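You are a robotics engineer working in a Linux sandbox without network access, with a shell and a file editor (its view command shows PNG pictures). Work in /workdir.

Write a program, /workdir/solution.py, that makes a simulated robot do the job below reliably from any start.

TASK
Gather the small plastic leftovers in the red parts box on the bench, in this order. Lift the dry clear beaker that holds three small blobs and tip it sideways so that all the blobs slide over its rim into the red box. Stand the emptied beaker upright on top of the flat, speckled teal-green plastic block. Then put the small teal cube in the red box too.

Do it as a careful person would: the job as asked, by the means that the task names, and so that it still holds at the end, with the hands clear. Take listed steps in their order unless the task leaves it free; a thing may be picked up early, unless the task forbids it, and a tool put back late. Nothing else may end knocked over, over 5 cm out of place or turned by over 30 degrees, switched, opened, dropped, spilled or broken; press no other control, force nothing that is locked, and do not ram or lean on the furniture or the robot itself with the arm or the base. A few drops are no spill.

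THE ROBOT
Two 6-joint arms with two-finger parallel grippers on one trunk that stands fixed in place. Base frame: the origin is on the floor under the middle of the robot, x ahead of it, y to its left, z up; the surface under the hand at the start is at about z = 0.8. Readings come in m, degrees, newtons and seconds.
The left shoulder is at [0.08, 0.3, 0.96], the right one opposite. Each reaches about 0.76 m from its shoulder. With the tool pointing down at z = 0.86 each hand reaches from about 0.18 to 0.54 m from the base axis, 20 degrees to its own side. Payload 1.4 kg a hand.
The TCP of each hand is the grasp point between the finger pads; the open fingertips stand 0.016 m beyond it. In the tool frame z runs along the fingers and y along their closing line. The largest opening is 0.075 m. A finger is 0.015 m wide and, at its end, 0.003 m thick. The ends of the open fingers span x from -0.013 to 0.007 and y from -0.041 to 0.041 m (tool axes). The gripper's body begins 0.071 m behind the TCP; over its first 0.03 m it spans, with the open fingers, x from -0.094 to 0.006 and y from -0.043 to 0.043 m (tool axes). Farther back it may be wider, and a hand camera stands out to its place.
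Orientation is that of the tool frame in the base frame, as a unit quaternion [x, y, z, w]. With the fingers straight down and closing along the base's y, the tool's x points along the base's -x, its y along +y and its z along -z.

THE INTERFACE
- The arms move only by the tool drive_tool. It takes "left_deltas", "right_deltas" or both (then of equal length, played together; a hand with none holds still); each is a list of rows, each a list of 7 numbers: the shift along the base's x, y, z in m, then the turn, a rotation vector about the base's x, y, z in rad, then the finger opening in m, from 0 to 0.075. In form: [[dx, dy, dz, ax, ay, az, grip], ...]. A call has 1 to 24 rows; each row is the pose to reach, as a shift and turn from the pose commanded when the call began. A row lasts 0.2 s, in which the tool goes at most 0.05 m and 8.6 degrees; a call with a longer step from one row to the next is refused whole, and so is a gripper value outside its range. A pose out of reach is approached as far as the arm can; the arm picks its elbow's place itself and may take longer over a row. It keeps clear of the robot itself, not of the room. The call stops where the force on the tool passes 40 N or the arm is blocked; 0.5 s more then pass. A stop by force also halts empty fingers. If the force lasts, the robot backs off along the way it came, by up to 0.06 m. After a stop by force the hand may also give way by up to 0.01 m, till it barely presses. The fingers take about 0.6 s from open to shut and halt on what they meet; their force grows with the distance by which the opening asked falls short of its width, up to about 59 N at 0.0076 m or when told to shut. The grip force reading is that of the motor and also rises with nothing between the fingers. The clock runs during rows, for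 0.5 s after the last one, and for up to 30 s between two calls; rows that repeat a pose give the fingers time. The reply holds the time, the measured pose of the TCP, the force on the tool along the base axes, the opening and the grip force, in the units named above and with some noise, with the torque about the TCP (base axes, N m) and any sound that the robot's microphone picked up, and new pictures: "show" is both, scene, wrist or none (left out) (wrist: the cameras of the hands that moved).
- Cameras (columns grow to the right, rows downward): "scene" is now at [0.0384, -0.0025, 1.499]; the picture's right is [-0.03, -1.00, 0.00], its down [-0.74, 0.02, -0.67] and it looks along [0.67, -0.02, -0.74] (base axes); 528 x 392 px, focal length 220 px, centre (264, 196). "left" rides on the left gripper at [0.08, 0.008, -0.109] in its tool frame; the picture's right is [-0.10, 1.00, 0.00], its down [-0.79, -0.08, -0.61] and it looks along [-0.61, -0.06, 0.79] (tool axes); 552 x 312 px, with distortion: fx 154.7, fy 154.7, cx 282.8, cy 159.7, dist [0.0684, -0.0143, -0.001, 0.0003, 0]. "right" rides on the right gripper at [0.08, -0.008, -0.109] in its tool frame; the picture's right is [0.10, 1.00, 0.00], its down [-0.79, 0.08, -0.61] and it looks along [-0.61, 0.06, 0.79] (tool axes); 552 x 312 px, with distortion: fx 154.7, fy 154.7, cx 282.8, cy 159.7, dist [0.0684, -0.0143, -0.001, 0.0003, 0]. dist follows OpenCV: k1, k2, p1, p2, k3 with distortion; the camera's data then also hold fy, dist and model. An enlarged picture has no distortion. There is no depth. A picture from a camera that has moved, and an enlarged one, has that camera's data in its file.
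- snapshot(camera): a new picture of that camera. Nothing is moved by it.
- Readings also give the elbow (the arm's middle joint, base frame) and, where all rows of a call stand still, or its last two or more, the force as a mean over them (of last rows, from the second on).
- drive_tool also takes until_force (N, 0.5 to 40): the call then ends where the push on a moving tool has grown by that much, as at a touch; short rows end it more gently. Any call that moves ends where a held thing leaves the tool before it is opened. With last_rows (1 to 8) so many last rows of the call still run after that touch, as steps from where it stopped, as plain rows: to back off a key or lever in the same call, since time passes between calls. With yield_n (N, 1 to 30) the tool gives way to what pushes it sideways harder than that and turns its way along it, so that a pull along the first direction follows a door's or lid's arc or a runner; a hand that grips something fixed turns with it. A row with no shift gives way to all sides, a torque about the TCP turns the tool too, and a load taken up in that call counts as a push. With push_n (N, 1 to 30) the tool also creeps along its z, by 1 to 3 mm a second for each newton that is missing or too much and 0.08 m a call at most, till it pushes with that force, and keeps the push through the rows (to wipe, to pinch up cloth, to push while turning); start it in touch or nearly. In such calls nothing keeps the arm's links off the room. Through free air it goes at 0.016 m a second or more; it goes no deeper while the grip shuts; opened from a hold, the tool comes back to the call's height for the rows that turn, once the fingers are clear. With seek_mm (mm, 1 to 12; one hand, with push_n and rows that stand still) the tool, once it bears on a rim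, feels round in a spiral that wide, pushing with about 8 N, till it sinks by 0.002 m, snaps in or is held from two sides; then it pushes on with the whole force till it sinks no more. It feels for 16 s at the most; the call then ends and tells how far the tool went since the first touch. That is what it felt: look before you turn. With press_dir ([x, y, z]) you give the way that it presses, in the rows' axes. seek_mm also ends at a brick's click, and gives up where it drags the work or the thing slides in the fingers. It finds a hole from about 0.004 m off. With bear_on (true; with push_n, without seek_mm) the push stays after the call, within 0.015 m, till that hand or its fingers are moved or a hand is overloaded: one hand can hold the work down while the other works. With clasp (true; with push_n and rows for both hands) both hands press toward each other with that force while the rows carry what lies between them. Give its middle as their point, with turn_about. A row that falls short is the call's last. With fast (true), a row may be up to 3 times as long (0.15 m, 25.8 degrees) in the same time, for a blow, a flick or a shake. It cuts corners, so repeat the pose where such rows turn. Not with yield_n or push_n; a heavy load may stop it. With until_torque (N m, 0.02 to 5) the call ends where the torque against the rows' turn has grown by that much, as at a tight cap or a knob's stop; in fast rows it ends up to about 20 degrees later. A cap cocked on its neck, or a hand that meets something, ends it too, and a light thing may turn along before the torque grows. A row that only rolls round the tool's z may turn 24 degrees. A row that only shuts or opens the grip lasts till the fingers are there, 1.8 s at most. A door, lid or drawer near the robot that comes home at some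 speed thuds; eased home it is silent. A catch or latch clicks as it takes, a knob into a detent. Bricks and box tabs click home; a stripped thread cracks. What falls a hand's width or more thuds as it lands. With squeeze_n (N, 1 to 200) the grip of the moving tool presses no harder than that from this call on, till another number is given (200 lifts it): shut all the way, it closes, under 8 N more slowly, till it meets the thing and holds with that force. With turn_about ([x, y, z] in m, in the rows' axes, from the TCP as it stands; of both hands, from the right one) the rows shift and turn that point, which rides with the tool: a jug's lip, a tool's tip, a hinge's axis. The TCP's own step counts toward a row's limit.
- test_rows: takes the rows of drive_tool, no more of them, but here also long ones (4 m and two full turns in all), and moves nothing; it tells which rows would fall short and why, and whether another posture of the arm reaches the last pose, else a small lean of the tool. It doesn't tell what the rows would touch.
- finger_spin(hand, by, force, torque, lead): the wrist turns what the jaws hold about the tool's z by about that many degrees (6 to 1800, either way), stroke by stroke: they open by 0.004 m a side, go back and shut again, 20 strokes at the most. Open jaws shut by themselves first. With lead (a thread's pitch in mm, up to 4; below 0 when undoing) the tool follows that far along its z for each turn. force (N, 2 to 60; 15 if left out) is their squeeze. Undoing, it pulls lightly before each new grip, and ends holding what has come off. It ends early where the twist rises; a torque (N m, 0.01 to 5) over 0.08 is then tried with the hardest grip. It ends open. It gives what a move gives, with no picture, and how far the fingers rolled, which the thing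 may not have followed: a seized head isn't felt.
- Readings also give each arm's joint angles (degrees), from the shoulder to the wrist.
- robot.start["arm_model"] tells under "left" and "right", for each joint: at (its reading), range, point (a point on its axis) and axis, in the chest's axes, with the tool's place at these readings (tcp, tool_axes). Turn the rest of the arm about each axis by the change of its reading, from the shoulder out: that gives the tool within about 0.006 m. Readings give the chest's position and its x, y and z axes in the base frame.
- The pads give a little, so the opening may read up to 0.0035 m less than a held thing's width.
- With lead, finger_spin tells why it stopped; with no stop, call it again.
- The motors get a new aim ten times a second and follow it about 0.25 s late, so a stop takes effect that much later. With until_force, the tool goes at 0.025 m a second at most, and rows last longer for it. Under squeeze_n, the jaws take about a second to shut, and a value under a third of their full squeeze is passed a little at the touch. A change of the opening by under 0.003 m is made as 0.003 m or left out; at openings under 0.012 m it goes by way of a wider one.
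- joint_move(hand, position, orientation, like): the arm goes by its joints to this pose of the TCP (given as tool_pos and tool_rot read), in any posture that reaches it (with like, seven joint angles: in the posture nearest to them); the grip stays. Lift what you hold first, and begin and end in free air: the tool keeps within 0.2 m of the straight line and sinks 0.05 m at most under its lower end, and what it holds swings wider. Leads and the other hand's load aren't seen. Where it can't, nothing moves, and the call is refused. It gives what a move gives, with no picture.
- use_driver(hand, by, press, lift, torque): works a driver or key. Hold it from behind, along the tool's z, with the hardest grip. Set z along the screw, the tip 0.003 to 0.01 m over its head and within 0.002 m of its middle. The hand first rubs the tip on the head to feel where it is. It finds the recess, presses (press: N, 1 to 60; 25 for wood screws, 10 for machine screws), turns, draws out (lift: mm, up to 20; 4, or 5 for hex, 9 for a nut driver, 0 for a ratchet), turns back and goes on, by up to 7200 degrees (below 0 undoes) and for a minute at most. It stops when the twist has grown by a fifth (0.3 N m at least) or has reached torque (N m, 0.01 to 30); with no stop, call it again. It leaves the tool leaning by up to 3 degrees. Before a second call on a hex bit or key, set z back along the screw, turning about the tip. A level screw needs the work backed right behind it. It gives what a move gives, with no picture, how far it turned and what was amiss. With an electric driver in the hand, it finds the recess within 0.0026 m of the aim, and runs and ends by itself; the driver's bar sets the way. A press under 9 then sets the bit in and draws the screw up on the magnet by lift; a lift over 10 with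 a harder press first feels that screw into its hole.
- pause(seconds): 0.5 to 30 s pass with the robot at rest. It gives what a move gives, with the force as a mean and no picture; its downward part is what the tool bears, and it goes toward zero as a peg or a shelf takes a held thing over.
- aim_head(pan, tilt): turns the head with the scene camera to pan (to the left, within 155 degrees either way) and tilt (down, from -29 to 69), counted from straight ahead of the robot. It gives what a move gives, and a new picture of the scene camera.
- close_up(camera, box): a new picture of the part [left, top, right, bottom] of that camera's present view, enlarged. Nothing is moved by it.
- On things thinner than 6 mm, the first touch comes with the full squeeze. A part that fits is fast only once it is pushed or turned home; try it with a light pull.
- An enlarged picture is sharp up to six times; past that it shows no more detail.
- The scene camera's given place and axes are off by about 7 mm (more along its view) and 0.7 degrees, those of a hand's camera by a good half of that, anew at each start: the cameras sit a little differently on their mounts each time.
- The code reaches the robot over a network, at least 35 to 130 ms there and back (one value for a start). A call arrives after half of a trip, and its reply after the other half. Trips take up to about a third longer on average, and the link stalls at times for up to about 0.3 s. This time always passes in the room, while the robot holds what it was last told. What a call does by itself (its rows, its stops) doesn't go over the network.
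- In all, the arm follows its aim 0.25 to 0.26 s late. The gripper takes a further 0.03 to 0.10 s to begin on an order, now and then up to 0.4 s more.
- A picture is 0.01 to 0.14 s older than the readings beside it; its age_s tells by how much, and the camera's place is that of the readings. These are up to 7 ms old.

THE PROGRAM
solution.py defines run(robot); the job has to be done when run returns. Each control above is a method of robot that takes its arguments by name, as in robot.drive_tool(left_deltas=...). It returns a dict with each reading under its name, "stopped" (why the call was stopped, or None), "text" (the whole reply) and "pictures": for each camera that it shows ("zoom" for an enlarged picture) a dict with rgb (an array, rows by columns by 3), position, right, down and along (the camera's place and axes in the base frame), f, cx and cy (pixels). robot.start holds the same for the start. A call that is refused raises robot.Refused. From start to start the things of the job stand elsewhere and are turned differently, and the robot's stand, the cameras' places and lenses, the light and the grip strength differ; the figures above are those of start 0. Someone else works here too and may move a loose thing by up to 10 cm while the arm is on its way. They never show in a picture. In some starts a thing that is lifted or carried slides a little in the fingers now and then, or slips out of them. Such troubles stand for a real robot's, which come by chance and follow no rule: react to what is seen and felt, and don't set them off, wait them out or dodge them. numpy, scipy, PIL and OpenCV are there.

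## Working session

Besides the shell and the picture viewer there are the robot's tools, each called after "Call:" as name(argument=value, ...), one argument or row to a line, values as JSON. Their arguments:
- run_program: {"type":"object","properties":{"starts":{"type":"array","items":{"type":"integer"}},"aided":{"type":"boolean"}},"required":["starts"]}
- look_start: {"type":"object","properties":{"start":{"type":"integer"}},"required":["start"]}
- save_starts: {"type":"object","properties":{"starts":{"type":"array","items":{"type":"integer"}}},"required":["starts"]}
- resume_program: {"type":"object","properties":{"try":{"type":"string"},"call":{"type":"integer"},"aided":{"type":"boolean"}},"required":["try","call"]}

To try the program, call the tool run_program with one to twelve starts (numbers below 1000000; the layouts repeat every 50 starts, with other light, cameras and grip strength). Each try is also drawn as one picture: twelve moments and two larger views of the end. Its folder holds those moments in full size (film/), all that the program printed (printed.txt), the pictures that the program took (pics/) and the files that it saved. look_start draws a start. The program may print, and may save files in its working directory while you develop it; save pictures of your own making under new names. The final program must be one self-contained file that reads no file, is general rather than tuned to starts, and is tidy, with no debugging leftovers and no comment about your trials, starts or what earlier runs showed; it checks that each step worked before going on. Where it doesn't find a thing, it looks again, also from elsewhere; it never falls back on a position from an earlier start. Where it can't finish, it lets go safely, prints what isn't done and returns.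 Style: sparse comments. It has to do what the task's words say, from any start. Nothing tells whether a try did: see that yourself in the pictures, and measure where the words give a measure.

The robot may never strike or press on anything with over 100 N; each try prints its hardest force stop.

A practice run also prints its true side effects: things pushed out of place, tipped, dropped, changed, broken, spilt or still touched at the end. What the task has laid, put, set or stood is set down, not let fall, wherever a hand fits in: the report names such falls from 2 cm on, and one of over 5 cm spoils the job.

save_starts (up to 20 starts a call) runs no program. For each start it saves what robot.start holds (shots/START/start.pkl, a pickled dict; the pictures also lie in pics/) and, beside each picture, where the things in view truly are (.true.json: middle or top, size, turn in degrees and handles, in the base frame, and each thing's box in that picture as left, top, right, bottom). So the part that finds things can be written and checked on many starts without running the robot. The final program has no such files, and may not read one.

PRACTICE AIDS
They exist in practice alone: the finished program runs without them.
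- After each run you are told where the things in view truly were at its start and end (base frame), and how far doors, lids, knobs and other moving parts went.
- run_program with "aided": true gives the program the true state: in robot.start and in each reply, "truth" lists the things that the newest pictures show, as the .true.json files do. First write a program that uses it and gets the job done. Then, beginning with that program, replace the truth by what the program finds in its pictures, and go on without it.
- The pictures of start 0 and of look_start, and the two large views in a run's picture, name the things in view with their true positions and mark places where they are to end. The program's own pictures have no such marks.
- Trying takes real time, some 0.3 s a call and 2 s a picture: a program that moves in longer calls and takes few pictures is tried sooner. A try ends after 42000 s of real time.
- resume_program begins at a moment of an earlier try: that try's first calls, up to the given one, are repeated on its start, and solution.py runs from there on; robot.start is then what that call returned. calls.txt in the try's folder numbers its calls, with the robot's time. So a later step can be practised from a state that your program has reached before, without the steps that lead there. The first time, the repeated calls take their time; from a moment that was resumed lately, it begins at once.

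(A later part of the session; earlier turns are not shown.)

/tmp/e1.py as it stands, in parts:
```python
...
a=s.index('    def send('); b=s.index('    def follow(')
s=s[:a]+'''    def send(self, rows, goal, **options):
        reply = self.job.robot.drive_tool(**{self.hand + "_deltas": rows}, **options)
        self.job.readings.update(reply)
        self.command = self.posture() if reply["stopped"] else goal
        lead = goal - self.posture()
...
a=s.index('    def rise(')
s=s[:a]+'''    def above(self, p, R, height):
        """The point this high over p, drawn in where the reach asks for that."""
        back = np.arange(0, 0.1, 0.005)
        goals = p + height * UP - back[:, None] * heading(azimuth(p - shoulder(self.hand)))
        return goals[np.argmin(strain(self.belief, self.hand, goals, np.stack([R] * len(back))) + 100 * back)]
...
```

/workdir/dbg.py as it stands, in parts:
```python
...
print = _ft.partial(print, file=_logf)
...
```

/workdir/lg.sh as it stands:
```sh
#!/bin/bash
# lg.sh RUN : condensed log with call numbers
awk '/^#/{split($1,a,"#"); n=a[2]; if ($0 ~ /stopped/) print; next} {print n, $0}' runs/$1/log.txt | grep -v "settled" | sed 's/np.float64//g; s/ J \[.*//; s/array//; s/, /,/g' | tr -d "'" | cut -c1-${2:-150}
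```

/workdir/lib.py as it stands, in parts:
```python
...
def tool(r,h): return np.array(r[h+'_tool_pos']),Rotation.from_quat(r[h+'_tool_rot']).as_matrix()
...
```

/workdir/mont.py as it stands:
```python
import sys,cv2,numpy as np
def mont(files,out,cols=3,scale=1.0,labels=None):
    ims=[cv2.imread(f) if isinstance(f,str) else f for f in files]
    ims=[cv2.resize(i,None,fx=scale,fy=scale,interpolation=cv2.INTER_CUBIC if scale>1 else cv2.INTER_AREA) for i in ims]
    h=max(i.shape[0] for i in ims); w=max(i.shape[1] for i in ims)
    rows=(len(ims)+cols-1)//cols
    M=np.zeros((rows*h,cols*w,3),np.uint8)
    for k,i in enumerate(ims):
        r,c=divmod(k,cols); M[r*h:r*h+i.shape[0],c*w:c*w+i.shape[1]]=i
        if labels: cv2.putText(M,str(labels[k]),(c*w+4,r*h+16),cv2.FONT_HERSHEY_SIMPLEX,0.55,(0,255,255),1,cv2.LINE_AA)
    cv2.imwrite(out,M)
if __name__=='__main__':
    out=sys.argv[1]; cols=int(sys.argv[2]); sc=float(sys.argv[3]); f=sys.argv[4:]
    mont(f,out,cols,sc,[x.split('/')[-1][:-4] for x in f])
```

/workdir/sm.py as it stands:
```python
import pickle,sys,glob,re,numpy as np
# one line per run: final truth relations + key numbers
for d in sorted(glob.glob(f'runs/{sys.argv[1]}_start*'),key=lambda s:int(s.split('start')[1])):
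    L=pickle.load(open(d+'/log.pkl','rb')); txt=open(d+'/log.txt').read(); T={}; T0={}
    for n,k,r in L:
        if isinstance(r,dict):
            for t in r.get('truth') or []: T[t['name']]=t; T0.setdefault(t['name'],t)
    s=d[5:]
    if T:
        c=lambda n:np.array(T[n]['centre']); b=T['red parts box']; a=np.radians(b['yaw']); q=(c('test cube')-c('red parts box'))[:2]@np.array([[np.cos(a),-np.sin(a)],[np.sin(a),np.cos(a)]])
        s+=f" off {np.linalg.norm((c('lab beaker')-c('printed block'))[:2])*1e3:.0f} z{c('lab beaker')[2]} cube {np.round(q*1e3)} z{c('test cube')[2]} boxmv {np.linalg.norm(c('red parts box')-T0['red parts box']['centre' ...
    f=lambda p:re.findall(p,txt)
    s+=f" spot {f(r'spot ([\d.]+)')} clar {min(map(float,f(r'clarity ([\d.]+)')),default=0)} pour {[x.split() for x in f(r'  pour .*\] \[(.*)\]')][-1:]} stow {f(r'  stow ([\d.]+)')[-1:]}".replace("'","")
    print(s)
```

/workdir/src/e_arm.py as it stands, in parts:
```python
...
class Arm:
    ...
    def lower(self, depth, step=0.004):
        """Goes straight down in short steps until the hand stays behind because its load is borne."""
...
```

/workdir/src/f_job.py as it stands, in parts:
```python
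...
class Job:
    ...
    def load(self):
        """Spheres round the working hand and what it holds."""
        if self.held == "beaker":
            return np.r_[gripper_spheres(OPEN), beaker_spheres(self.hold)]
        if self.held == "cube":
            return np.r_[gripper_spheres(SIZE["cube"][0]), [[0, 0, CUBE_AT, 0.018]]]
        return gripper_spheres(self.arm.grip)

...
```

Call:
run_program(
  starts=[31,32,0,2,3,5,8,14,15,16],
  aided=true,
)

```text
start 31: the program ran to its end; ended at 200 s after 117 calls; force stops 0; side effects: none; picture: runs/014_start31/film.png
truly, at the start (base frame, m): lab beaker middle [0.541, -0.021, 0.847], turned -96.0 degrees; red parts box middle [0.71, -0.077, 0.83], turned 176.0 degrees; printed block middle [0.48, 0.29, 0.811], turned -145.0 degrees; test cube middle [0.366, 0.05, 0.812], turned 76.0 degrees; laptop lid middle [0.554, -0.386, 0.813], turned to -0.0 degrees (shut 0.0, open 125.0); laptop middle [0.554, -0.386, 0.805], turned -90.0 degrees; sponge middle [0.66, 0.23, 0.816]; used print sheet middle [0.718, 0.425, 0.801], turned -90.0 degrees; cable comb middle [0.69, -0.076, 0.811], turned -159.0 degrees; printed bracket middle [0.726, -0.138, 0.821], turned -133.0 degrees; printed bracket middle [0.734, -0.018, 0.821], turned 176.0 degrees
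truly, at the end (base frame, m): lab beaker middle [0.485, 0.3, 0.869], turned -82.0 degrees; red parts box middle [0.709, -0.077, 0.83], turned 176.0 degrees; printed block middle [0.48, 0.29, 0.811], turned -145.0 degrees; test cube middle [0.709, -0.102, 0.815], turned 4.0 degrees; laptop lid middle [0.554, -0.386, 0.813], turned to -0.0 degrees (shut 0.0, open 125.0); laptop middle [0.554, -0.386, 0.805], turned -90.0 degrees
truly, parts that move: laptop lid turns from 0 (shut) to 125 (open) degrees: -0 at the start, -0 to -0 on the way, -0 at the end; pliers handle turns from 0 (shut) to 28 (open) degrees: 0 at the start, 0 to 0 on the way, 0 at the end
Setback: the right arm did not finish its move (stopped in row 7 (right hand): the held thing left the tool; the commanded pose is now the measured one)

start 32: the program ran to its end; ended at 367 s after 195 calls; force stops 0; side effects: beaker tipped; picture: runs/014_start32/film.png
truly, at the start (base frame, m): lab beaker middle [0.637, 0.048, 0.847], turned 73.0 degrees; red parts box middle [0.741, -0.144, 0.83], turned 59.0 degrees; printed block middle [0.365, 0.016, 0.811], turned 88.0 degrees; test cube middle [0.545, -0.145, 0.812], turned 148.0 degrees; laptop lid middle [0.554, -0.436, 0.813], turned to -0.0 degrees (shut 0.0, open 125.0); laptop middle [0.554, -0.436, 0.805], turned -90.0 degrees; sponge middle [0.66, 0.18, 0.816]; printed bracket middle [0.679, -0.131, 0.821], turned 109.0 degrees; used print sheet middle [0.718, 0.375, 0.801], turned -90.0 degrees; cable comb middle [0.751, -0.127, 0.811], turned 84.0 degrees; printed bracket middle [0.782, -0.192, 0.821], turned 59.0 degrees; printed pot middle [0.755, 0.54, 0.822], turned -90.0 degrees
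truly, at the end (base frame, m): lab beaker middle [0.742, 0.037, 0.833], turned 108.0 degrees; red parts box middle [0.741, -0.144, 0.83], turned 59.0 degrees; printed block middle [0.365, 0.016, 0.811], turned 88.0 degrees; test cube middle [0.545, -0.145, 0.812], turned 148.0 degrees; laptop lid middle [0.554, -0.436, 0.813], turned to -0.0 degrees (shut 0.0, open 125.0); laptop middle [0.554, -0.436, 0.805], turned -90.0 degrees
truly, parts that move: laptop lid turns from 0 (shut) to 125 (open) degrees: -0 at the start, -0 to -0 on the way, -0 at the end; pliers handle turns from 0 (shut) to 28 (open) degrees: 0 at the start, 0 to 0 on the way, 0 at the end
Setback: the right arm did not finish its move (stopped in row 6 (right hand): the held thing left the tool; the commanded pose is now the measured one) | Setback: cannot find the beaker | Setback: cannot find the beaker | Setback: cannot find the beaker | Setback: cannot find the beaker | Setback: cannot find the beaker | Setback: cannot find the beaker | Setback: cannot find the beaker | Setback

start 0: the program ran to its end; ended at 160 s after 89 calls; force stops 0; side effects: none; picture: runs/014_start0/film.png
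truly, at the start (base frame, m): lab beaker middle [0.48, 0.078, 0.847], turned 28.0 degrees; red parts box middle [0.564, -0.099, 0.83], turned 88.0 degrees; printed block middle [0.425, 0.205, 0.811], turned -90.0 degrees; test cube middle [0.409, -0.16, 0.812], turned 172.0 degrees; laptop lid middle [0.454, -0.436, 0.813], turned to -0.0 degrees (shut 0.0, open 125.0); laptop middle [0.454, -0.436, 0.805], turned -90.0 degrees; sponge middle [0.56, 0.18, 0.816]; printed bracket middle [0.503, -0.117, 0.821], turned 138.0 degrees; used print sheet middle [0.618, 0.375, 0.801], turned -90.0 degrees; cable comb middle [0.565, -0.079, 0.811], turned 113.0 degrees; printed bracket middle [0.623, -0.121, 0.821], turned 88.0 degrees; printed pot middle [0.655, 0.54, 0.822], turned -90.0 degrees; glue stick middle [0.76, 0.2, 0.848], turned -90.0 degrees; beaker of water middle [0.8, 0.285, 0.847], turned -90.0 degrees
truly, at the end (base frame, m): lab beaker middle [0.425, 0.209, 0.869], turned 40.0 degrees; red parts box middle [0.565, -0.099, 0.83], turned 88.0 degrees; purge blob middle [0.565, -0.083, 0.821], turned -102.0 degrees; printed block middle [0.425, 0.205, 0.811], turned -90.0 degrees; test cube middle [0.521, -0.083, 0.815], turned -173.0 degrees; laptop lid middle [0.454, -0.436, 0.813], turned to -0.0 degrees (shut 0.0, open 125.0); laptop middle [0.454, -0.436, 0.805], turned -90.0 degrees; used print sheet middle [0.618, 0.375, 0.801], turned -90.0 degrees; sponge middle [0.56, 0.18, 0.816]; printed pot middle [0.655, 0.54, 0.822], turned -90.0 degrees; printed bracket middle [0.505, -0.116, 0.821], turned 138.0 degrees
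truly, parts that move: laptop lid turns from 0 (shut) to 125 (open) degrees: -0 at the start, -0 to -0 on the way, -0 at the end; pliers handle turns from 0 (shut) to 28 (open) degrees: 0 at the start, 0 to 0 on the way, 0 at the end

start 2: the program ran to its end; ended at 154 s after 87 calls; force stops 0; side effects: none; picture: runs/014_start2/film.png
truly, at the start (base frame, m): lab beaker middle [0.598, 0.044, 0.847], turned -53.0 degrees; red parts box middle [0.527, -0.136, 0.83], turned 172.0 degrees; printed block middle [0.413, 0.133, 0.811], turned -18.0 degrees; test cube middle [0.327, -0.119, 0.812], turned -131.0 degrees; laptop lid middle [0.504, -0.436, 0.813], turned to -0.0 degrees (shut 0.0, open 125.0); laptop middle [0.504, -0.436, 0.805], turned -90.0 degrees; printed bracket middle [0.539, -0.198, 0.821], turned -138.0 degrees; cable comb middle [0.507, -0.133, 0.811], turned -163.0 degrees; sponge middle [0.61, 0.18, 0.816]; printed bracket middle [0.555, -0.079, 0.821], turned 172.0 degrees; used print sheet middle [0.668, 0.375, 0.801], turned -90.0 degrees; glue stick middle [0.81, 0.2, 0.848], turned -90.0 degrees
truly, at the end (base frame, m): lab beaker middle [0.412, 0.136, 0.869], turned 0.0 degrees; red parts box middle [0.527, -0.136, 0.83], turned 172.0 degrees; purge blob middle [0.515, -0.175, 0.805], turned 169.0 degrees; printed block middle [0.413, 0.133, 0.811], turned -18.0 degrees; test cube middle [0.495, -0.093, 0.815], turned 170.0 degrees; laptop lid middle [0.504, -0.436, 0.813], turned to -0.0 degrees (shut 0.0, open 125.0); laptop middle [0.504, -0.436, 0.805], turned -90.0 degrees; printed bracket middle [0.539, -0.198, 0.821], turned -138.0 degrees; cable comb middle [0.507, -0.133, 0.811],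 turned -163.0 degrees
truly, parts that move: laptop lid turns from 0 (shut) to 125 (open) degrees: -0 at the start, -0 to -0 on the way, -0 at the end; pliers handle turns from 0 (shut) to 28 (open) degrees: 0 at the start, 0 to 0 on the way, 0 at the end

start 3: the program ran to its end; ended at 156 s after 88 calls; force stops 0; side effects: none; picture: runs/014_start3/film.png
truly, at the start (base frame, m): lab beaker middle [0.636, 0.125, 0.847], turned -30.0 degrees; red parts box middle [0.524, -0.068, 0.83], turned -166.0 degrees; printed block middle [0.444, 0.265, 0.811], turned 89.0 degrees; test cube middle [0.376, -0.002, 0.812], turned -93.0 degrees; laptop lid middle [0.504, -0.386, 0.813], turned to -0.0 degrees (shut 0.0, open 125.0); laptop middle [0.504, -0.386, 0.805], turned -90.0 degrees; sponge middle [0.61, 0.23, 0.816]; printed bracket middle [0.558, -0.121, 0.821], turned -116.0 degrees; cable comb middle [0.505, -0.073, 0.811], turned -141.0 degrees; used print sheet middle [0.668, 0.425, 0.801], turned -90.0 degrees; printed bracket middle [0.529, -0.005, 0.821], turned -166.0 degrees; glue stick middle [0.81, 0.25, 0.848], turned -90.0 degrees; printed pot middle [0.705, 0.59, 0.822], turned -90.0 degrees
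truly, at the end (base frame, m): lab beaker middle [0.455, 0.263, 0.869], turned -22.0 degrees; red parts box middle [0.525, -0.068, 0.83], turned -166.0 degrees; purge blob middle [0.554, -0.029, 0.805], turned -68.0 degrees; printed block middle [0.444, 0.265, 0.811], turned 89.0 degrees; test cube middle [0.56, -0.059, 0.815], turned -77.0 degrees; laptop lid middle [0.504, -0.386, 0.813], turned to -0.0 degrees (shut 0.0, open 125.0); laptop middle [0.504, -0.386, 0.805], turned -90.0 degrees; sponge middle [0.61, 0.23, 0.816]; used print sheet middle [0.668, 0.425, 0.801], turned -90.0 degrees
truly, parts that move: laptop lid turns from 0 (shut) to 125 (open) degrees: -0 at the start, -0 to -0 on the way, -0 at the end; pliers handle turns from 0 (shut) to 28 (open) degrees: 0 at the start, 0 to 0 on the way, 0 at the end

start 5: the program ran to its end; ended at 159 s after 90 calls; force stops 0; side effects: none; picture: runs/014_start5/film.png
truly, at the start (base frame, m): lab beaker middle [0.578, 0.048, 0.847], turned -33.0 degrees; red parts box middle [0.635, -0.149, 0.83], turned 116.0 degrees; printed block middle [0.423, 0.222, 0.811], turned -113.0 degrees; test cube middle [0.398, -0.156, 0.812], turned -63.0 degrees; laptop lid middle [0.504, -0.436, 0.813], turned to -0.0 degrees (shut 0.0, open 125.0); laptop middle [0.504, -0.436, 0.805], turned -90.0 degrees; printed bracket middle [0.59, -0.193, 0.821], turned 166.0 degrees; sponge middle [0.61, 0.18, 0.816]; cable comb middle [0.626, -0.131, 0.811], turned 141.0 degrees; used print sheet middle [0.668, 0.375, 0.801], turned -90.0 degrees; printed bracket middle [0.698, -0.141, 0.821], turned 116.0 degrees; printed pot middle [0.705, 0.54, 0.822], turned -90.0 degrees; glue stick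 middle [0.81, 0.2, 0.848], turned -90.0 degrees
truly, at the end (base frame, m): lab beaker middle [0.426, 0.223, 0.869], turned 5.0 degrees; red parts box middle [0.636, -0.149, 0.83], turned 116.0 degrees; printed block middle [0.423, 0.222, 0.811], turned -113.0 degrees; test cube middle [0.623, -0.163, 0.815], turned -30.0 degrees; laptop lid middle [0.504, -0.436, 0.813], turned to -0.0 degrees (shut 0.0, open 125.0); laptop middle [0.504, -0.436, 0.805], turned -90.0 degrees; printed bracket middle [0.59, -0.193, 0.821], turned 166.0 degrees; used print sheet middle [0.668, 0.375, 0.801], turned -90.0 degrees; sponge middle [0.61, 0.18, 0.816]
truly, parts that move: laptop lid turns from 0 (shut) to 125 (open) degrees: -0 at the start, -0 to -0 on the way, -0 at the end; pliers handle turns from 0 (shut) to 28 (open) degrees: 0 at the start, 0 to 0 on the way, 0 at the end

start 8: the program ran to its end; ended at 229 s after 132 calls; force stops 0; side effects: none; picture: runs/014_start8/film.png
truly, at the start (base frame, m): lab beaker middle [0.623, 0.111, 0.847], turned 14.0 degrees; red parts box middle [0.619, -0.048, 0.83], turned 91.0 degrees; printed block middle [0.427, 0.11, 0.811], turned 36.0 degrees; test cube middle [0.47, -0.119, 0.812], turned -149.0 degrees; laptop lid middle [0.554, -0.386, 0.813], turned to -0.0 degrees (shut 0.0, open 125.0); laptop middle [0.554, -0.386, 0.805], turned -90.0 degrees; sponge middle [0.66, 0.23, 0.816]; printed bracket middle [0.559, -0.069, 0.821], turned 141.0 degrees; used print sheet middle [0.718, 0.425, 0.801], turned -90.0 degrees; cable comb middle [0.619, -0.028, 0.811], turned 116.0 degrees; printed bracket middle [0.679, -0.067, 0.821], turned 91.0 degrees
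truly, at the end (base frame, m): lab beaker middle [0.433, 0.116, 0.869], turned 33.0 degrees; red parts box middle [0.62, -0.048, 0.83], turned 91.0 degrees; purge blob middle [0.577, 0.008, 0.805], turned -92.0 degrees; printed block middle [0.427, 0.11, 0.811], turned 36.0 degrees; test cube middle [0.635, -0.08, 0.815], turned 160.0 degrees; laptop lid middle [0.554, -0.386, 0.813], turned to -0.0 degrees (shut 0.0, open 125.0); laptop middle [0.554, -0.386, 0.805], turned -90.0 degrees
truly, parts that move: laptop lid turns from 0 (shut) to 125 (open) degrees: -0 at the start, -0 to -0 on the way, -0 at the end; pliers handle turns from 0 (shut) to 28 (open) degrees: 0 at the start, 0 to 0 on the way, 0 at the end
Setback: the box is not where it was | Setback: the box is not where it was | Setback: the box is not where it was

start 14: the program ran to its end; ended at 158 s after 87 calls; force stops 0; side effects: none; picture: runs/014_start14/film.png
truly, at the start (base frame, m): lab beaker middle [0.464, -0.016, 0.847], turned -11.0 degrees; red parts box middle [0.475, -0.178, 0.83], turned 81.0 degrees; printed block middle [0.436, 0.206, 0.811], turned 88.0 degrees; test cube middle [0.373, 0.022, 0.812], turned -170.0 degrees; printed bracket middle [0.413, -0.188, 0.821], turned 131.0 degrees; laptop lid middle [0.454, -0.436, 0.813], turned to -0.0 degrees (shut 0.0, open 125.0); laptop middle [0.454, -0.436, 0.805], turned -90.0 degrees; printed bracket middle [0.531, -0.207, 0.821], turned 81.0 degrees; cable comb middle [0.478, -0.158, 0.811], turned 106.0 degrees; sponge middle [0.56, 0.18, 0.816]; used print sheet middle [0.618, 0.375, 0.801], turned -90.0 degrees; printed pot middle [0.655, 0.54, 0.822], turned -90.0 degrees; glue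 stick middle [0.76, 0.2, 0.848], turned -90.0 degrees; beaker of water middle [0.8, 0.285, 0.847], turned -90.0 degrees; printed gear middle [0.728, 0.535, 0.81], turned -90.0 degrees; sanding block middle [0.56, 0.715, 0.815], turned 0.0 degrees
truly, at the end (base frame, m): lab beaker middle [0.44, 0.213, 0.869], turned 11.0 degrees; red parts box middle [0.475, -0.178, 0.83], turned 81.0 degrees; printed block middle [0.436, 0.206, 0.811], turned 88.0 degrees; test cube middle [0.467, -0.216, 0.815], turned -104.0 degrees; laptop lid middle [0.454, -0.436, 0.813], turned to -0.0 degrees (shut 0.0, open 125.0); laptop middle [0.454, -0.436, 0.805], turned -90.0 degrees; printed bracket middle [0.413, -0.188, 0.821], turned 131.0 degrees; printed bracket middle [0.531, -0.207, 0.821], turned 81.0 degrees; used print sheet middle [0.618, 0.375, 0.801], turned -90.0 degrees; cable comb middle [0.478, -0.158, 0.811], turned 106.0 degrees; sponge middle [0.56, 0.18, 0.816]; printed pot middle [0.655, 0.54, 0.822], turned -90.0 degrees
truly, parts that move: laptop lid turns from 0 (shut) to 125 (open) degrees: -0 at the start, -0 to -0 on the way, -0 at the end; pliers handle turns from 0 (shut) to 28 (open) degrees: 0 at the start, 0 to 0 on the way, 0 at the end

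start 15: the program ran to its end; ended at 153 s after 87 calls; force stops 0; side effects: none; picture: runs/014_start15/film.png
truly, at the start (base frame, m): lab beaker middle [0.654, 0.04, 0.847], turned -18.0 degrees; red parts box middle [0.578, -0.185, 0.83], turned 17.0 degrees; printed block middle [0.385, 0.069, 0.811], turned -64.0 degrees; test cube middle [0.353, -0.147, 0.812], turned -61.0 degrees; printed bracket middle [0.576, -0.248, 0.821], turned 17.0 degrees; printed bracket middle [0.542, -0.133, 0.821], turned 67.0 degrees; cable comb middle [0.597, -0.179, 0.811], turned 42.0 degrees; laptop lid middle [0.554, -0.486, 0.813], turned to -0.0 degrees (shut 0.0, open 125.0); laptop middle [0.554, -0.486, 0.805], turned -90.0 degrees; sponge middle [0.66, 0.13, 0.816]; used print sheet middle [0.718, 0.325, 0.801], turned -90.0 degrees; printed pot middle [0.755, 0.49, 0.822], turned -90.0 degrees
truly, at the end (base frame, m): lab beaker middle [0.387, 0.071, 0.869], turned 4.0 degrees; red parts box middle [0.58, -0.184, 0.83], turned 16.0 degrees; printed block middle [0.385, 0.069, 0.811], turned -64.0 degrees; test cube middle [0.6, -0.126, 0.815], turned -63.0 degrees; laptop lid middle [0.554, -0.486, 0.813], turned to -0.0 degrees (shut 0.0, open 125.0); laptop middle [0.554, -0.486, 0.805], turned -90.0 degrees; printed bracket middle [0.577, -0.247, 0.821], turned 16.0 degrees; printed bracket middle [0.543, -0.132, 0.821], turned 66.0 degrees; cable comb middle [0.599, -0.179, 0.811], turned 41.0 degrees
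truly, parts that move: laptop lid turns from 0 (shut) to 125 (open) degrees: -0 at the start, -0 to -0 on the way, -0 at the end; pliers handle turns from 0 (shut) to 28 (open) degrees: 0 at the start, 0 to 0 on the way, 0 at the end

start 16: the program ran to its end; ended at 152 s after 83 calls; force stops 0; side effects: none; picture: runs/014_start16/film.png
truly, at the start (base frame, m): lab beaker middle [0.692, 0.016, 0.847], turned -169.0 degrees; red parts box middle [0.511, -0.173, 0.83], turned -79.0 degrees; printed block middle [0.431, 0.22, 0.811], turned 16.0 degrees; test cube middle [0.377, 0.02, 0.812], turned -153.0 degrees; printed bracket middle [0.448, -0.165, 0.821], turned -79.0 degrees; cable comb middle [0.515, -0.193, 0.811], turned -54.0 degrees; laptop lid middle [0.504, -0.436, 0.813], turned to -0.0 degrees (shut 0.0, open 125.0); laptop middle [0.504, -0.436, 0.805], turned -90.0 degrees; printed bracket middle [0.566, -0.142, 0.821], turned -29.0 degrees; sponge middle [0.61, 0.18, 0.816]; used print sheet middle [0.668, 0.375, 0.801], turned -90.0 degrees; printed pot middle [0.705, 0.54, 0.822], turned -90.0 degrees; glue stick middle [0.81, 0.2, 0.848], turned -90.0 degrees
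truly, at the end (base frame, m): lab beaker middle [0.434, 0.222, 0.869], turned -139.0 degrees; red parts box middle [0.511, -0.173, 0.83], turned -79.0 degrees; purge blob middle [0.534, -0.145, 0.805], turned -157.0 degrees; printed block middle [0.431, 0.22, 0.811], turned 16.0 degrees; test cube middle [0.501, -0.143, 0.815], turned -89.0 degrees; laptop lid middle [0.504, -0.436, 0.813], turned to -0.0 degrees (shut 0.0, open 125.0); laptop middle [0.504, -0.436, 0.805], turned -90.0 degrees; printed bracket middle [0.448, -0.165, 0.821], turned -79.0 degrees; cable comb middle [0.515, -0.193, 0.811], turned -54.0 degrees; used print sheet middle [0.668, 0.375, 0.801], turned -90.0 degrees
truly, parts that move: laptop lid turns from 0 (shut) to 125 (open) degrees: -0 at the start, -0 to -0 on the way, -0 at the end; pliers handle turns from 0 (shut) to 28 (open) degrees: 0 at the start, 0 to 0 on the way, 0 at the end
```

```bash
cd /workdir; python sm.py 014; for s in 31 32; do grep -B5 -m1 "Setback" runs/014_start$s/log.txt | cut -c1-170; done; ./lg.sh 014_start8 | grep -B2 Setback
```

```text
014_start0 off 4 z0.869 cube [14. 45.] z0.815 boxmv 1 spot [0.08] clar 0.61 pour [[62., 40., 130.]] stow [2.3]
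014_start2 off 3 z0.869 cube [ 38. -38.] z0.815 boxmv 0 spot [0.15] clar 0.6 pour [[-31., -30., 130.]] stow [2.6]
014_start3 off 11 z0.869 cube [-36.  -0.] z0.815 boxmv 1 spot [0.11] clar 0.59 pour [[-78., -40., 130.]] stow [2.3]
014_start5 off 3 z0.869 cube [-7. 18.] z0.815 boxmv 1 spot [0.08] clar 0.55 pour [[-25., -40., 130.]] stow [8.3]
014_start8 off 8 z0.869 cube [-32. -14.] z0.815 boxmv 1 spot [0.23] clar 0.51 pour [[75., 40., 130.]] stow [4.1]
014_start14 off 8 z0.869 cube [-39.   2.] z0.815 boxmv 0 spot [0.03] clar 0.56 pour [[77., 30., 130.]] stow [1.0]
014_start15 off 3 z0.869 cube [35. 50.] z0.815 boxmv 2 spot [0.11] clar 0.5 pour [[-28., -40., 130.]] stow [1.9]
014_start16 off 4 z0.869 cube [-31.  -4.] z0.815 boxmv 0 spot [0.0] clar 0.55 pour [[75., 30., 130.]] stow [1.3]
014_start31 off 11 z0.869 cube [-2. 25.] z0.815 boxmv 1 spot [0.02] clar 0.55 pour [[50., 50., 120.]] stow [21.3]
014_start32 off 378 z0.833 cube [-102.  167.] z0.812 boxmv 0 spot [] clar 0.57 pour [] stow []
#22 t38.3 r n13 d[ 28.4  21.6 -16.1] p[0.533, -0.0167, 0.8851] q[ 30  32 115 -35  84  -3] F[-3.6, -3.3, 2.2] gap 0.075 0.0 
#23 t39.5 r n3 d[-0.7 -4.7 -4.1] p[0.5338, -0.018, 0.8828] q[ 29  32 115 -35  85  -3] F[0.1, -0.4, 1.8] gap 0.075 0.0 
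  settled [ 0.3  0.4 -1.4] side 0.1 [-0.1  0.  -0. ]
#24 t41.7 r n5 d[0. 0. 0.] p[0.5338, -0.0192, 0.8824] q[ 29  32 115 -35  85  -3] F[1.3, 1.1, 1.9] gap 0.0685 27.7 
#25 t43.8 r n7 d[  1.6   0.9 105.8] p[0.5328, -0.0184, 0.9743] q[ 29  21 107 -16  85  -3] F[2.6, 1.9, -2.0] gap 0.0499 0.1 stopped in row 7 (right hand): the held thing l
Setback: the right arm did not finish its move (stopped in row 7 (right hand): the held thing left the tool; the commanded pose is now the measured one)
  settled [0.3 0.7 0.3] side 0.4 [-0.5 -0.1  0.5]
#20 t37.8 r n19 d[ 29.6  16.5 -29.7] p[0.6341, 0.0526, 0.8772] q[ 31  56  71 -12  90   2] F[-6.2, -3.3, 1.0] gap 0.0749 0.0 
  settled [0.4 0.2 0.3] side 0.0 [-0.2 -0.4  0.1]
#21 t39.6 r n5 d[0. 0. 0.] p[0.6339, 0.0527, 0.8773] q[ 32  56  70 -12  90   2] F[-5.7, -3.5, 1.6] gap 0.068 26.6 
#22 t41.4 r n6 d[ -0.1  -0.1 105.5] p[0.6342, 0.0521, 0.9654] q[31 50 61  3 90  2] F[2.4, 0.6, -0.6] gap 0.0533 0.1 stopped in row 6 (right hand): the held thing left the
Setback: the right arm did not finish its move (stopped in row 6 (right hand): the held thing left the tool; the commanded pose is now the measured one)
15   glass [-4.2 -1.5  0.6] tilt 2.7 clarity 0.52
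18   agree {box: [0.06,0.48,33.0]}
18 Setback: the box is not where it was
--
31   glass [-2.6 -2.4  1.1] tilt 2.8 clarity 0.52
33   agree {box: [0.18,0.36,33.0]}
33 Setback: the box is not where it was
--
46   glass [-1.8 -2.6  0.9] tilt 2.9 clarity 0.51
49   agree {box: [0.15,0.47,34.0]}
49 Setback: the box is not where it was
```

View /workdir/runs/014_start32/film.png

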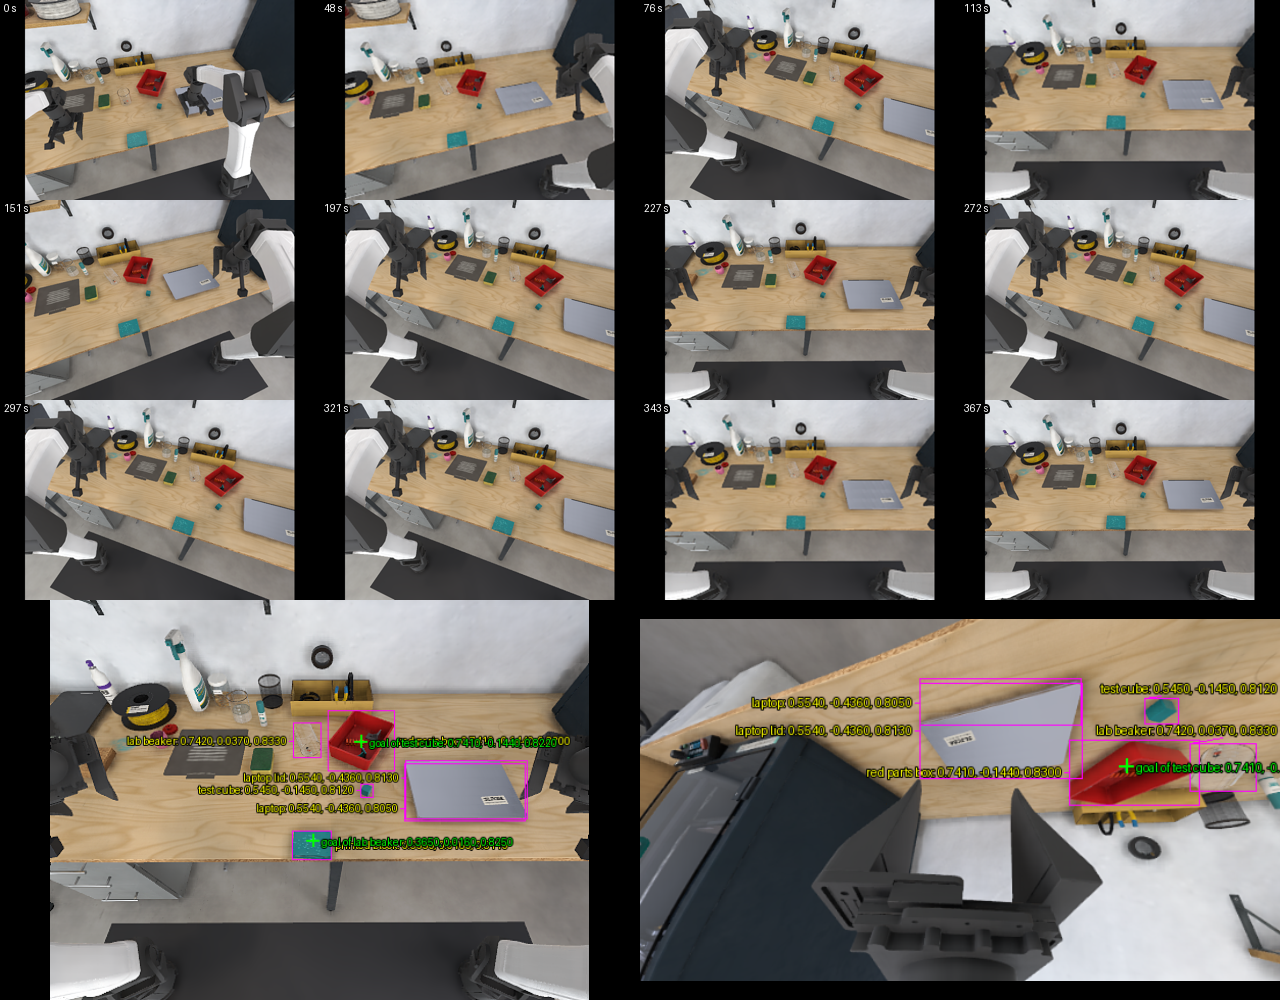

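```bash
cd /workdir && cat > t30.py <<'E'
from lib import *
for d in sorted(glob.glob('runs/0*_start*')):
    if not os.path.exists(d+'/log.pkl'): continue
    L=pickle.load(open(d+'/log.pkl','rb'))
    for i,(n,k,r) in enumerate(L):
        if isinstance(r,dict) and n=='drive_tool' and 'left the tool' in (r.get('stopped') or ''):
            h='left' if 'left_deltas' in k else 'right'
            print(d,i,r['stopped'][:30],len(k[h+'_deltas']),[l for l in r['text'].split('\n') if 'sound' in l.lower() or 'thud' in l.lower()])
            for j in range(i-2,i+3):
                rr=L[j][2]
                if not isinstance(rr,dict) or h+'_tool_pos' not in rr: continue
                p,R=tool(rr,h)
                for t in rr.get('truth') or []:
                    if t['name']=='lab beaker': print('  ',j,L[j][0][:5],rr['time_s'],t['centre'],'tilt',t.get('tilt'),'tool',p,'pitch',round(np.degrees(np.arcsin(-R[2,2]))),'gap',rr[h+'_finger_gap'],rr[h+'_grasp_force'])
E
python t30.py; grep -c . runs/014_start32/calls.txt; sed -n 20,26p runs/014_start32/calls.txt | cut -c1-250; ls runs/014_start32/film
```

```text
195
20 37.8 s drive_tool
21 39.6 s drive_tool
22 41.4 s drive_tool
23 42.9 s pause
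24 44.1 s drive_tool
25 48.3 s drive_tool
26 50.3 s drive_tool
00_0s.png
01_48s.png
02_76s.png
03_113s.png
04_151s.png
05_197s.png
06_227s.png
07_272s.png
08_297s.png
09_321s.png
10_343s.png
11_367s.pngTraceback (most recent call last):
  File "/workdir/t30.py", line 5, in <module>
    for i,(n,k,r) in enumerate(L):
          ^^^^^^^
ValueError: too many values to unpack (expected 3)
```

```bash
cd /workdir && sed -i "s#runs/0\*_start\*#runs/01*_start*#" t30.py && python t30.py; for d in runs/0*_start*; do [ -f $d/log.txt ] && echo -n "${d:5:3}:${d:14}:$(grep -c 'held thing l' $d/log.txt) "; done; echo; python - <<'E'
import pickle
L=pickle.load(open('/workdir/runs/014_start32/log.pkl','rb'))
print(L[22][2]['text'][-700:]); print(L[23][2]['text'][-200:]); print([k for k in L[22][2] if not k.startswith(('left','right'))])
E
```

```text
runs/012_start28 22 stopped in row 9 (right hand): 10 []
   20 drive 41.8 [0.71, 0.012, 0.847] tilt 0 tool [0.7129 0.0098 0.8596] pitch 28 gap 0.075 0.1
   21 drive 43.8 [0.71, 0.012, 0.848] tilt 0 tool [0.7122 0.0099 0.8557] pitch 28 gap 0.0688 25.6
   22 drive 47.3 [0.691, 0.002, 0.847] tilt 0 tool [ 0.688  -0.0036  0.9287] pitch 29 gap 0.0238 0.1
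   23 pause 48.9 [0.691, 0.002, 0.847] tilt 0 tool [ 0.6873 -0.003   0.9284] pitch 29 gap 0.0 41.3
   24 drive 50.5 [0.691, 0.002, 0.847] tilt 0 tool [ 0.6688 -0.0116  0.9722] pitch 29 gap 0.0 41.4
runs/012_start31 24 stopped in row 5 (right hand): 9 []
   22 drive 42.4 [0.536, -0.025, 0.925] tilt 2 tool [ 0.5302 -0.0205  0.9636] pitch 23 gap 0.0685 28.3
   24 drive 45.2 [0.551, -0.081, 0.847] tilt 0 tool [ 0.5857 -0.1134  1.0093] pitch 29 gap 0.0449 0.1
   25 pause 46.7 [0.551, -0.081, 0.847] tilt 0 tool [ 0.5853 -0.1123  1.0095] pitch 29 gap 0.0038 0.1
   26 drive 50.0 [0.551, -0.081, 0.847] tilt 0 tool [ 0.3275 -0.4253  1.0747] pitch 59 gap 0.0 35.6
runs/014_start31 25 stopped in row 7 (right hand): 7 []
   23 drive 39.5 [0.541, -0.021, 0.847] tilt 0 tool [ 0.5338 -0.018   0.8828] pitch 22 gap 0.075 0.0
   24 drive 41.7 [0.541, -0.021, 0.848] tilt 0 tool [ 0.5338 -0.0192  0.8824] pitch 22 gap 0.0685 27.7
   25 drive 43.8 [0.539, -0.035, 0.847] tilt 0 tool [ 0.5328 -0.0184  0.9743] pitch 22 gap 0.0499 0.1
   26 pause 45.4 [0.539, -0.035, 0.847] tilt 0 tool [ 0.533  -0.0183  0.9735] pitch 22 gap 0.0098 0.0
   27 drive 46.5 [0.539, -0.035, 0.847] tilt 0 tool [ 0.5333 -0.019   0.993 ] pitch 22 gap 0.0 36.1
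runs/014_start32 22 stopped in row 6 (right hand): 6 []
   20 drive 37.8 [0.637, 0.048, 0.847] tilt 0 tool [0.6341 0.0526 0.8772] pitch 24 gap 0.0749 0.0
   21 drive 39.6 [0.637, 0.049, 0.848] tilt 0 tool [0.6339 0.0527 0.8773] pitch 24 gap 0.068 26.6
   22 drive 41.4 [0.727, 0.074, 0.837] tilt 88 tool [0.6342 0.0521 0.9654] pitch 24 gap 0.0533 0.1
   23 pause 42.9 [0.743, 0.033, 0.833] tilt 89 tool [0.6333 0.0536 0.9649] pitch 24 gap 0.014 0.1
   24 drive 44.1 [0.743, 0.033, 0.833] tilt 89 tool [0.6342 0.0527 0.9876] pitch 24 gap 0.0 41.6
006:2:0 007:2:0 008:2:0 009:2:0 009:8:0 010:0:0 010:10:0 010:18:0 011:1:0 011:10:0 011:11:0 011:28:0 011:3:0 011:5:0 012:1:0 012:10:0 012:11:0 012:28:2 012:31:2 012:33:0 013:10:0 013:12:0 013:13:0 013:31:0 013:32:0 013:36:0 013:4:0 013:6:0 013:7:0 013:9:0 014:0:0 014:14:0 014:15:0 014:16:0 014:2:0 014:3:0 014:31:2 014:32:2 014:5:0 014:8:0 
eft_joint angles: [-24.9, -10.6, 0.0, 95.4, 65.0, 89.9, 0.0]
left_elbow: [0.0342, 0.288, 1.2198]
right_tool_pos: [0.6342, 0.0521, 0.9654]
right_tool_rot: [-0.214, 0.81, 0.155, 0.524]
right_wrist_force: [2.4, 0.6, -0.6]
right_ft_torque: [0.01, -0.03, 0.05]
right_finger_gap: 0.0533
right_grasp_force: 0.1
right_joint angles: [31.4, 49.5, 0.0, 60.8, 3.4, 90.1, 1.7]
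right_elbow: [0.2481, -0.1849, 1.1309]
right joints allow a turn about the tool's z of: [110.0, -120.0]
chest position: [0.0, 0.0, 0.9601]
chest axes: [[1.0, 0.0, 0.0], [0.0, 1.0, 0.0], [0.0, 0.0, 1.0]]
head pan, tilt: [-13.7, 50.1]
stopped in row 6 (right hand): the held thing left the tool; the commanded pose is now the measured one
 49.6, 0.0, 60.8, 3.4, 90.1, 1.7]
right_elbow: [0.248, -0.1842, 1.1311]
chest position: [0.0, 0.0, 0.9601]
chest axes: [[1.0, 0.0, 0.0], [0.0, 1.0, 0.0], [0.0, 0.0, 1.0]]
head pan, tilt: [-13.7, 50.1]
['stopped', 'text', 'time_s', 'chest position', 'chest axes', 'head pan, tilt', 'stopped in row 6 (right hand)', 'truth', 'pictures']
```

```bash
cd /workdir && python - <<'E'
import pickle,cv2,numpy as np
from mont import mont
L=pickle.load(open('runs/014_start32/log.pkl','rb'))
ims=[];lab=[]
for i in list(range(14,48)):
    n,k,r=L[i]
    if isinstance(r,dict):
        for c,p in (r.get('pictures') or {}).items():
            print(i,n,k.get('camera'),end='; ')
            T=[t for t in r['truth'] if t['name']=='lab beaker']
            if T and i>22:
                b=T[0]['box']; 
                d=(np.array(T[0]['centre'])-p['position'])@np.stack([p[x] for x in('right','down','along')],1); u=int(p['cx']+p['f']*d[0]/d[2]); v=int(p['cy']+p['f']*d[1]/d[2]); h=int(p['f']*.11/d[2])
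                im=cv2.getRectSubPix(np.ascontiguousarray(p['rgb'][:,:,::-1]),(2*h,2*h),(u,v)); ims.append(cv2.resize(im,(400,400),interpolation=cv2.INTER_CUBIC)); lab.append(f"{i} {k.get('camera',c)} {2*h}px"); t=T[0]
print(t)
mont(ims[:8],'v/a.png',4,1,lab[:8])
E
```

```text
14 snapshot right; 15 close_up right; 17 snapshot right; 18 close_up right; 27 close_up scene; Traceback (most recent call last):
  File "<stdin>", line 12, in <module>
KeyError: 'box'
```

View /workdir/v/a.png

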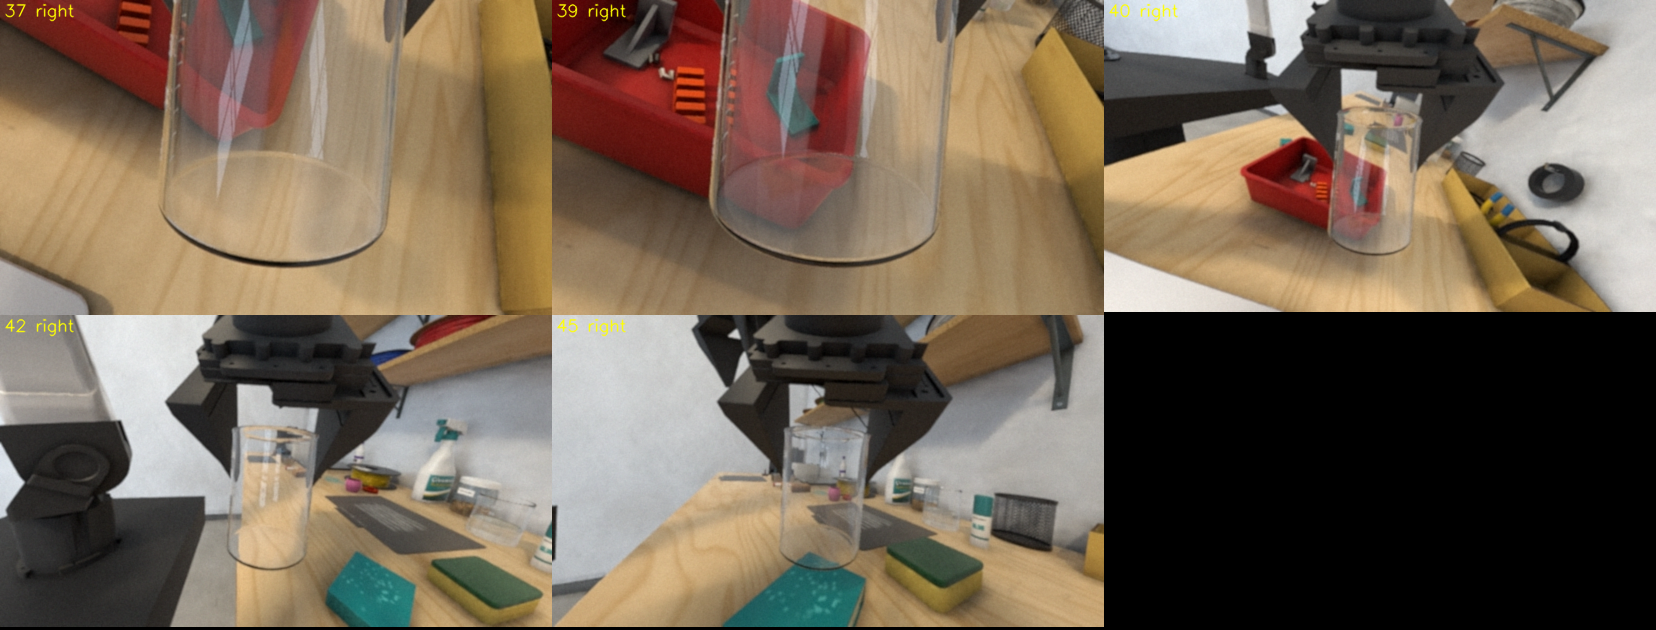

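```bash
cd /workdir && cat > crop.py <<'E'
import pickle,cv2,sys,numpy as np
from mont import mont
# crop.py run name a-b half : crops round a thing in all pictures
L=pickle.load(open(f'runs/{sys.argv[1]}/log.pkl','rb')); a,b=map(int,sys.argv[3].split('-')); half=float(sys.argv[4])
ims=[];lab=[]
for i in range(a,b+1):
    n,k,r=L[i]
    if isinstance(r,dict):
        for c,p in (r.get('pictures') or {}).items():
            T=[t for t in r['truth'] if sys.argv[2] in t['name']]
            if T:
                d=(np.array(T[0]['centre'])-p['position'])@np.stack([p[x] for x in('right','down','along')],1); u=int(p['cx']+p['f']*d[0]/d[2]); v=int(p['cy']+p['f']*d[1]/d[2]); h=int(p['f']*half/d[2])
                if not(0<u<p['rgb'].shape[1] and 0<v<p['rgb'].shape[0]): continue
                im=cv2.getRectSubPix(np.ascontiguousarray(p['rgb'][:,:,::-1]),(2*h,2*h),(u,v)); ims.append(cv2.resize(im,(400,400),interpolation=cv2.INTER_CUBIC)); lab.append(f"{i} {k.get('camera',c)} {2*h}px"); t=T[0]
print(t)
mont(ims[:8],'v/a.png',4,1,lab[:8])
E
python crop.py 014_start32 "lab beaker" 23-33 0.11
```

```text
{'name': 'lab beaker', 'centre': [0.742, 0.037, 0.833], 'size': [0.075, 0.071, 0.095], 'yaw': 108.0, 'tilt': 90, 'foot_top_z': [0.782, 0.885]}
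```

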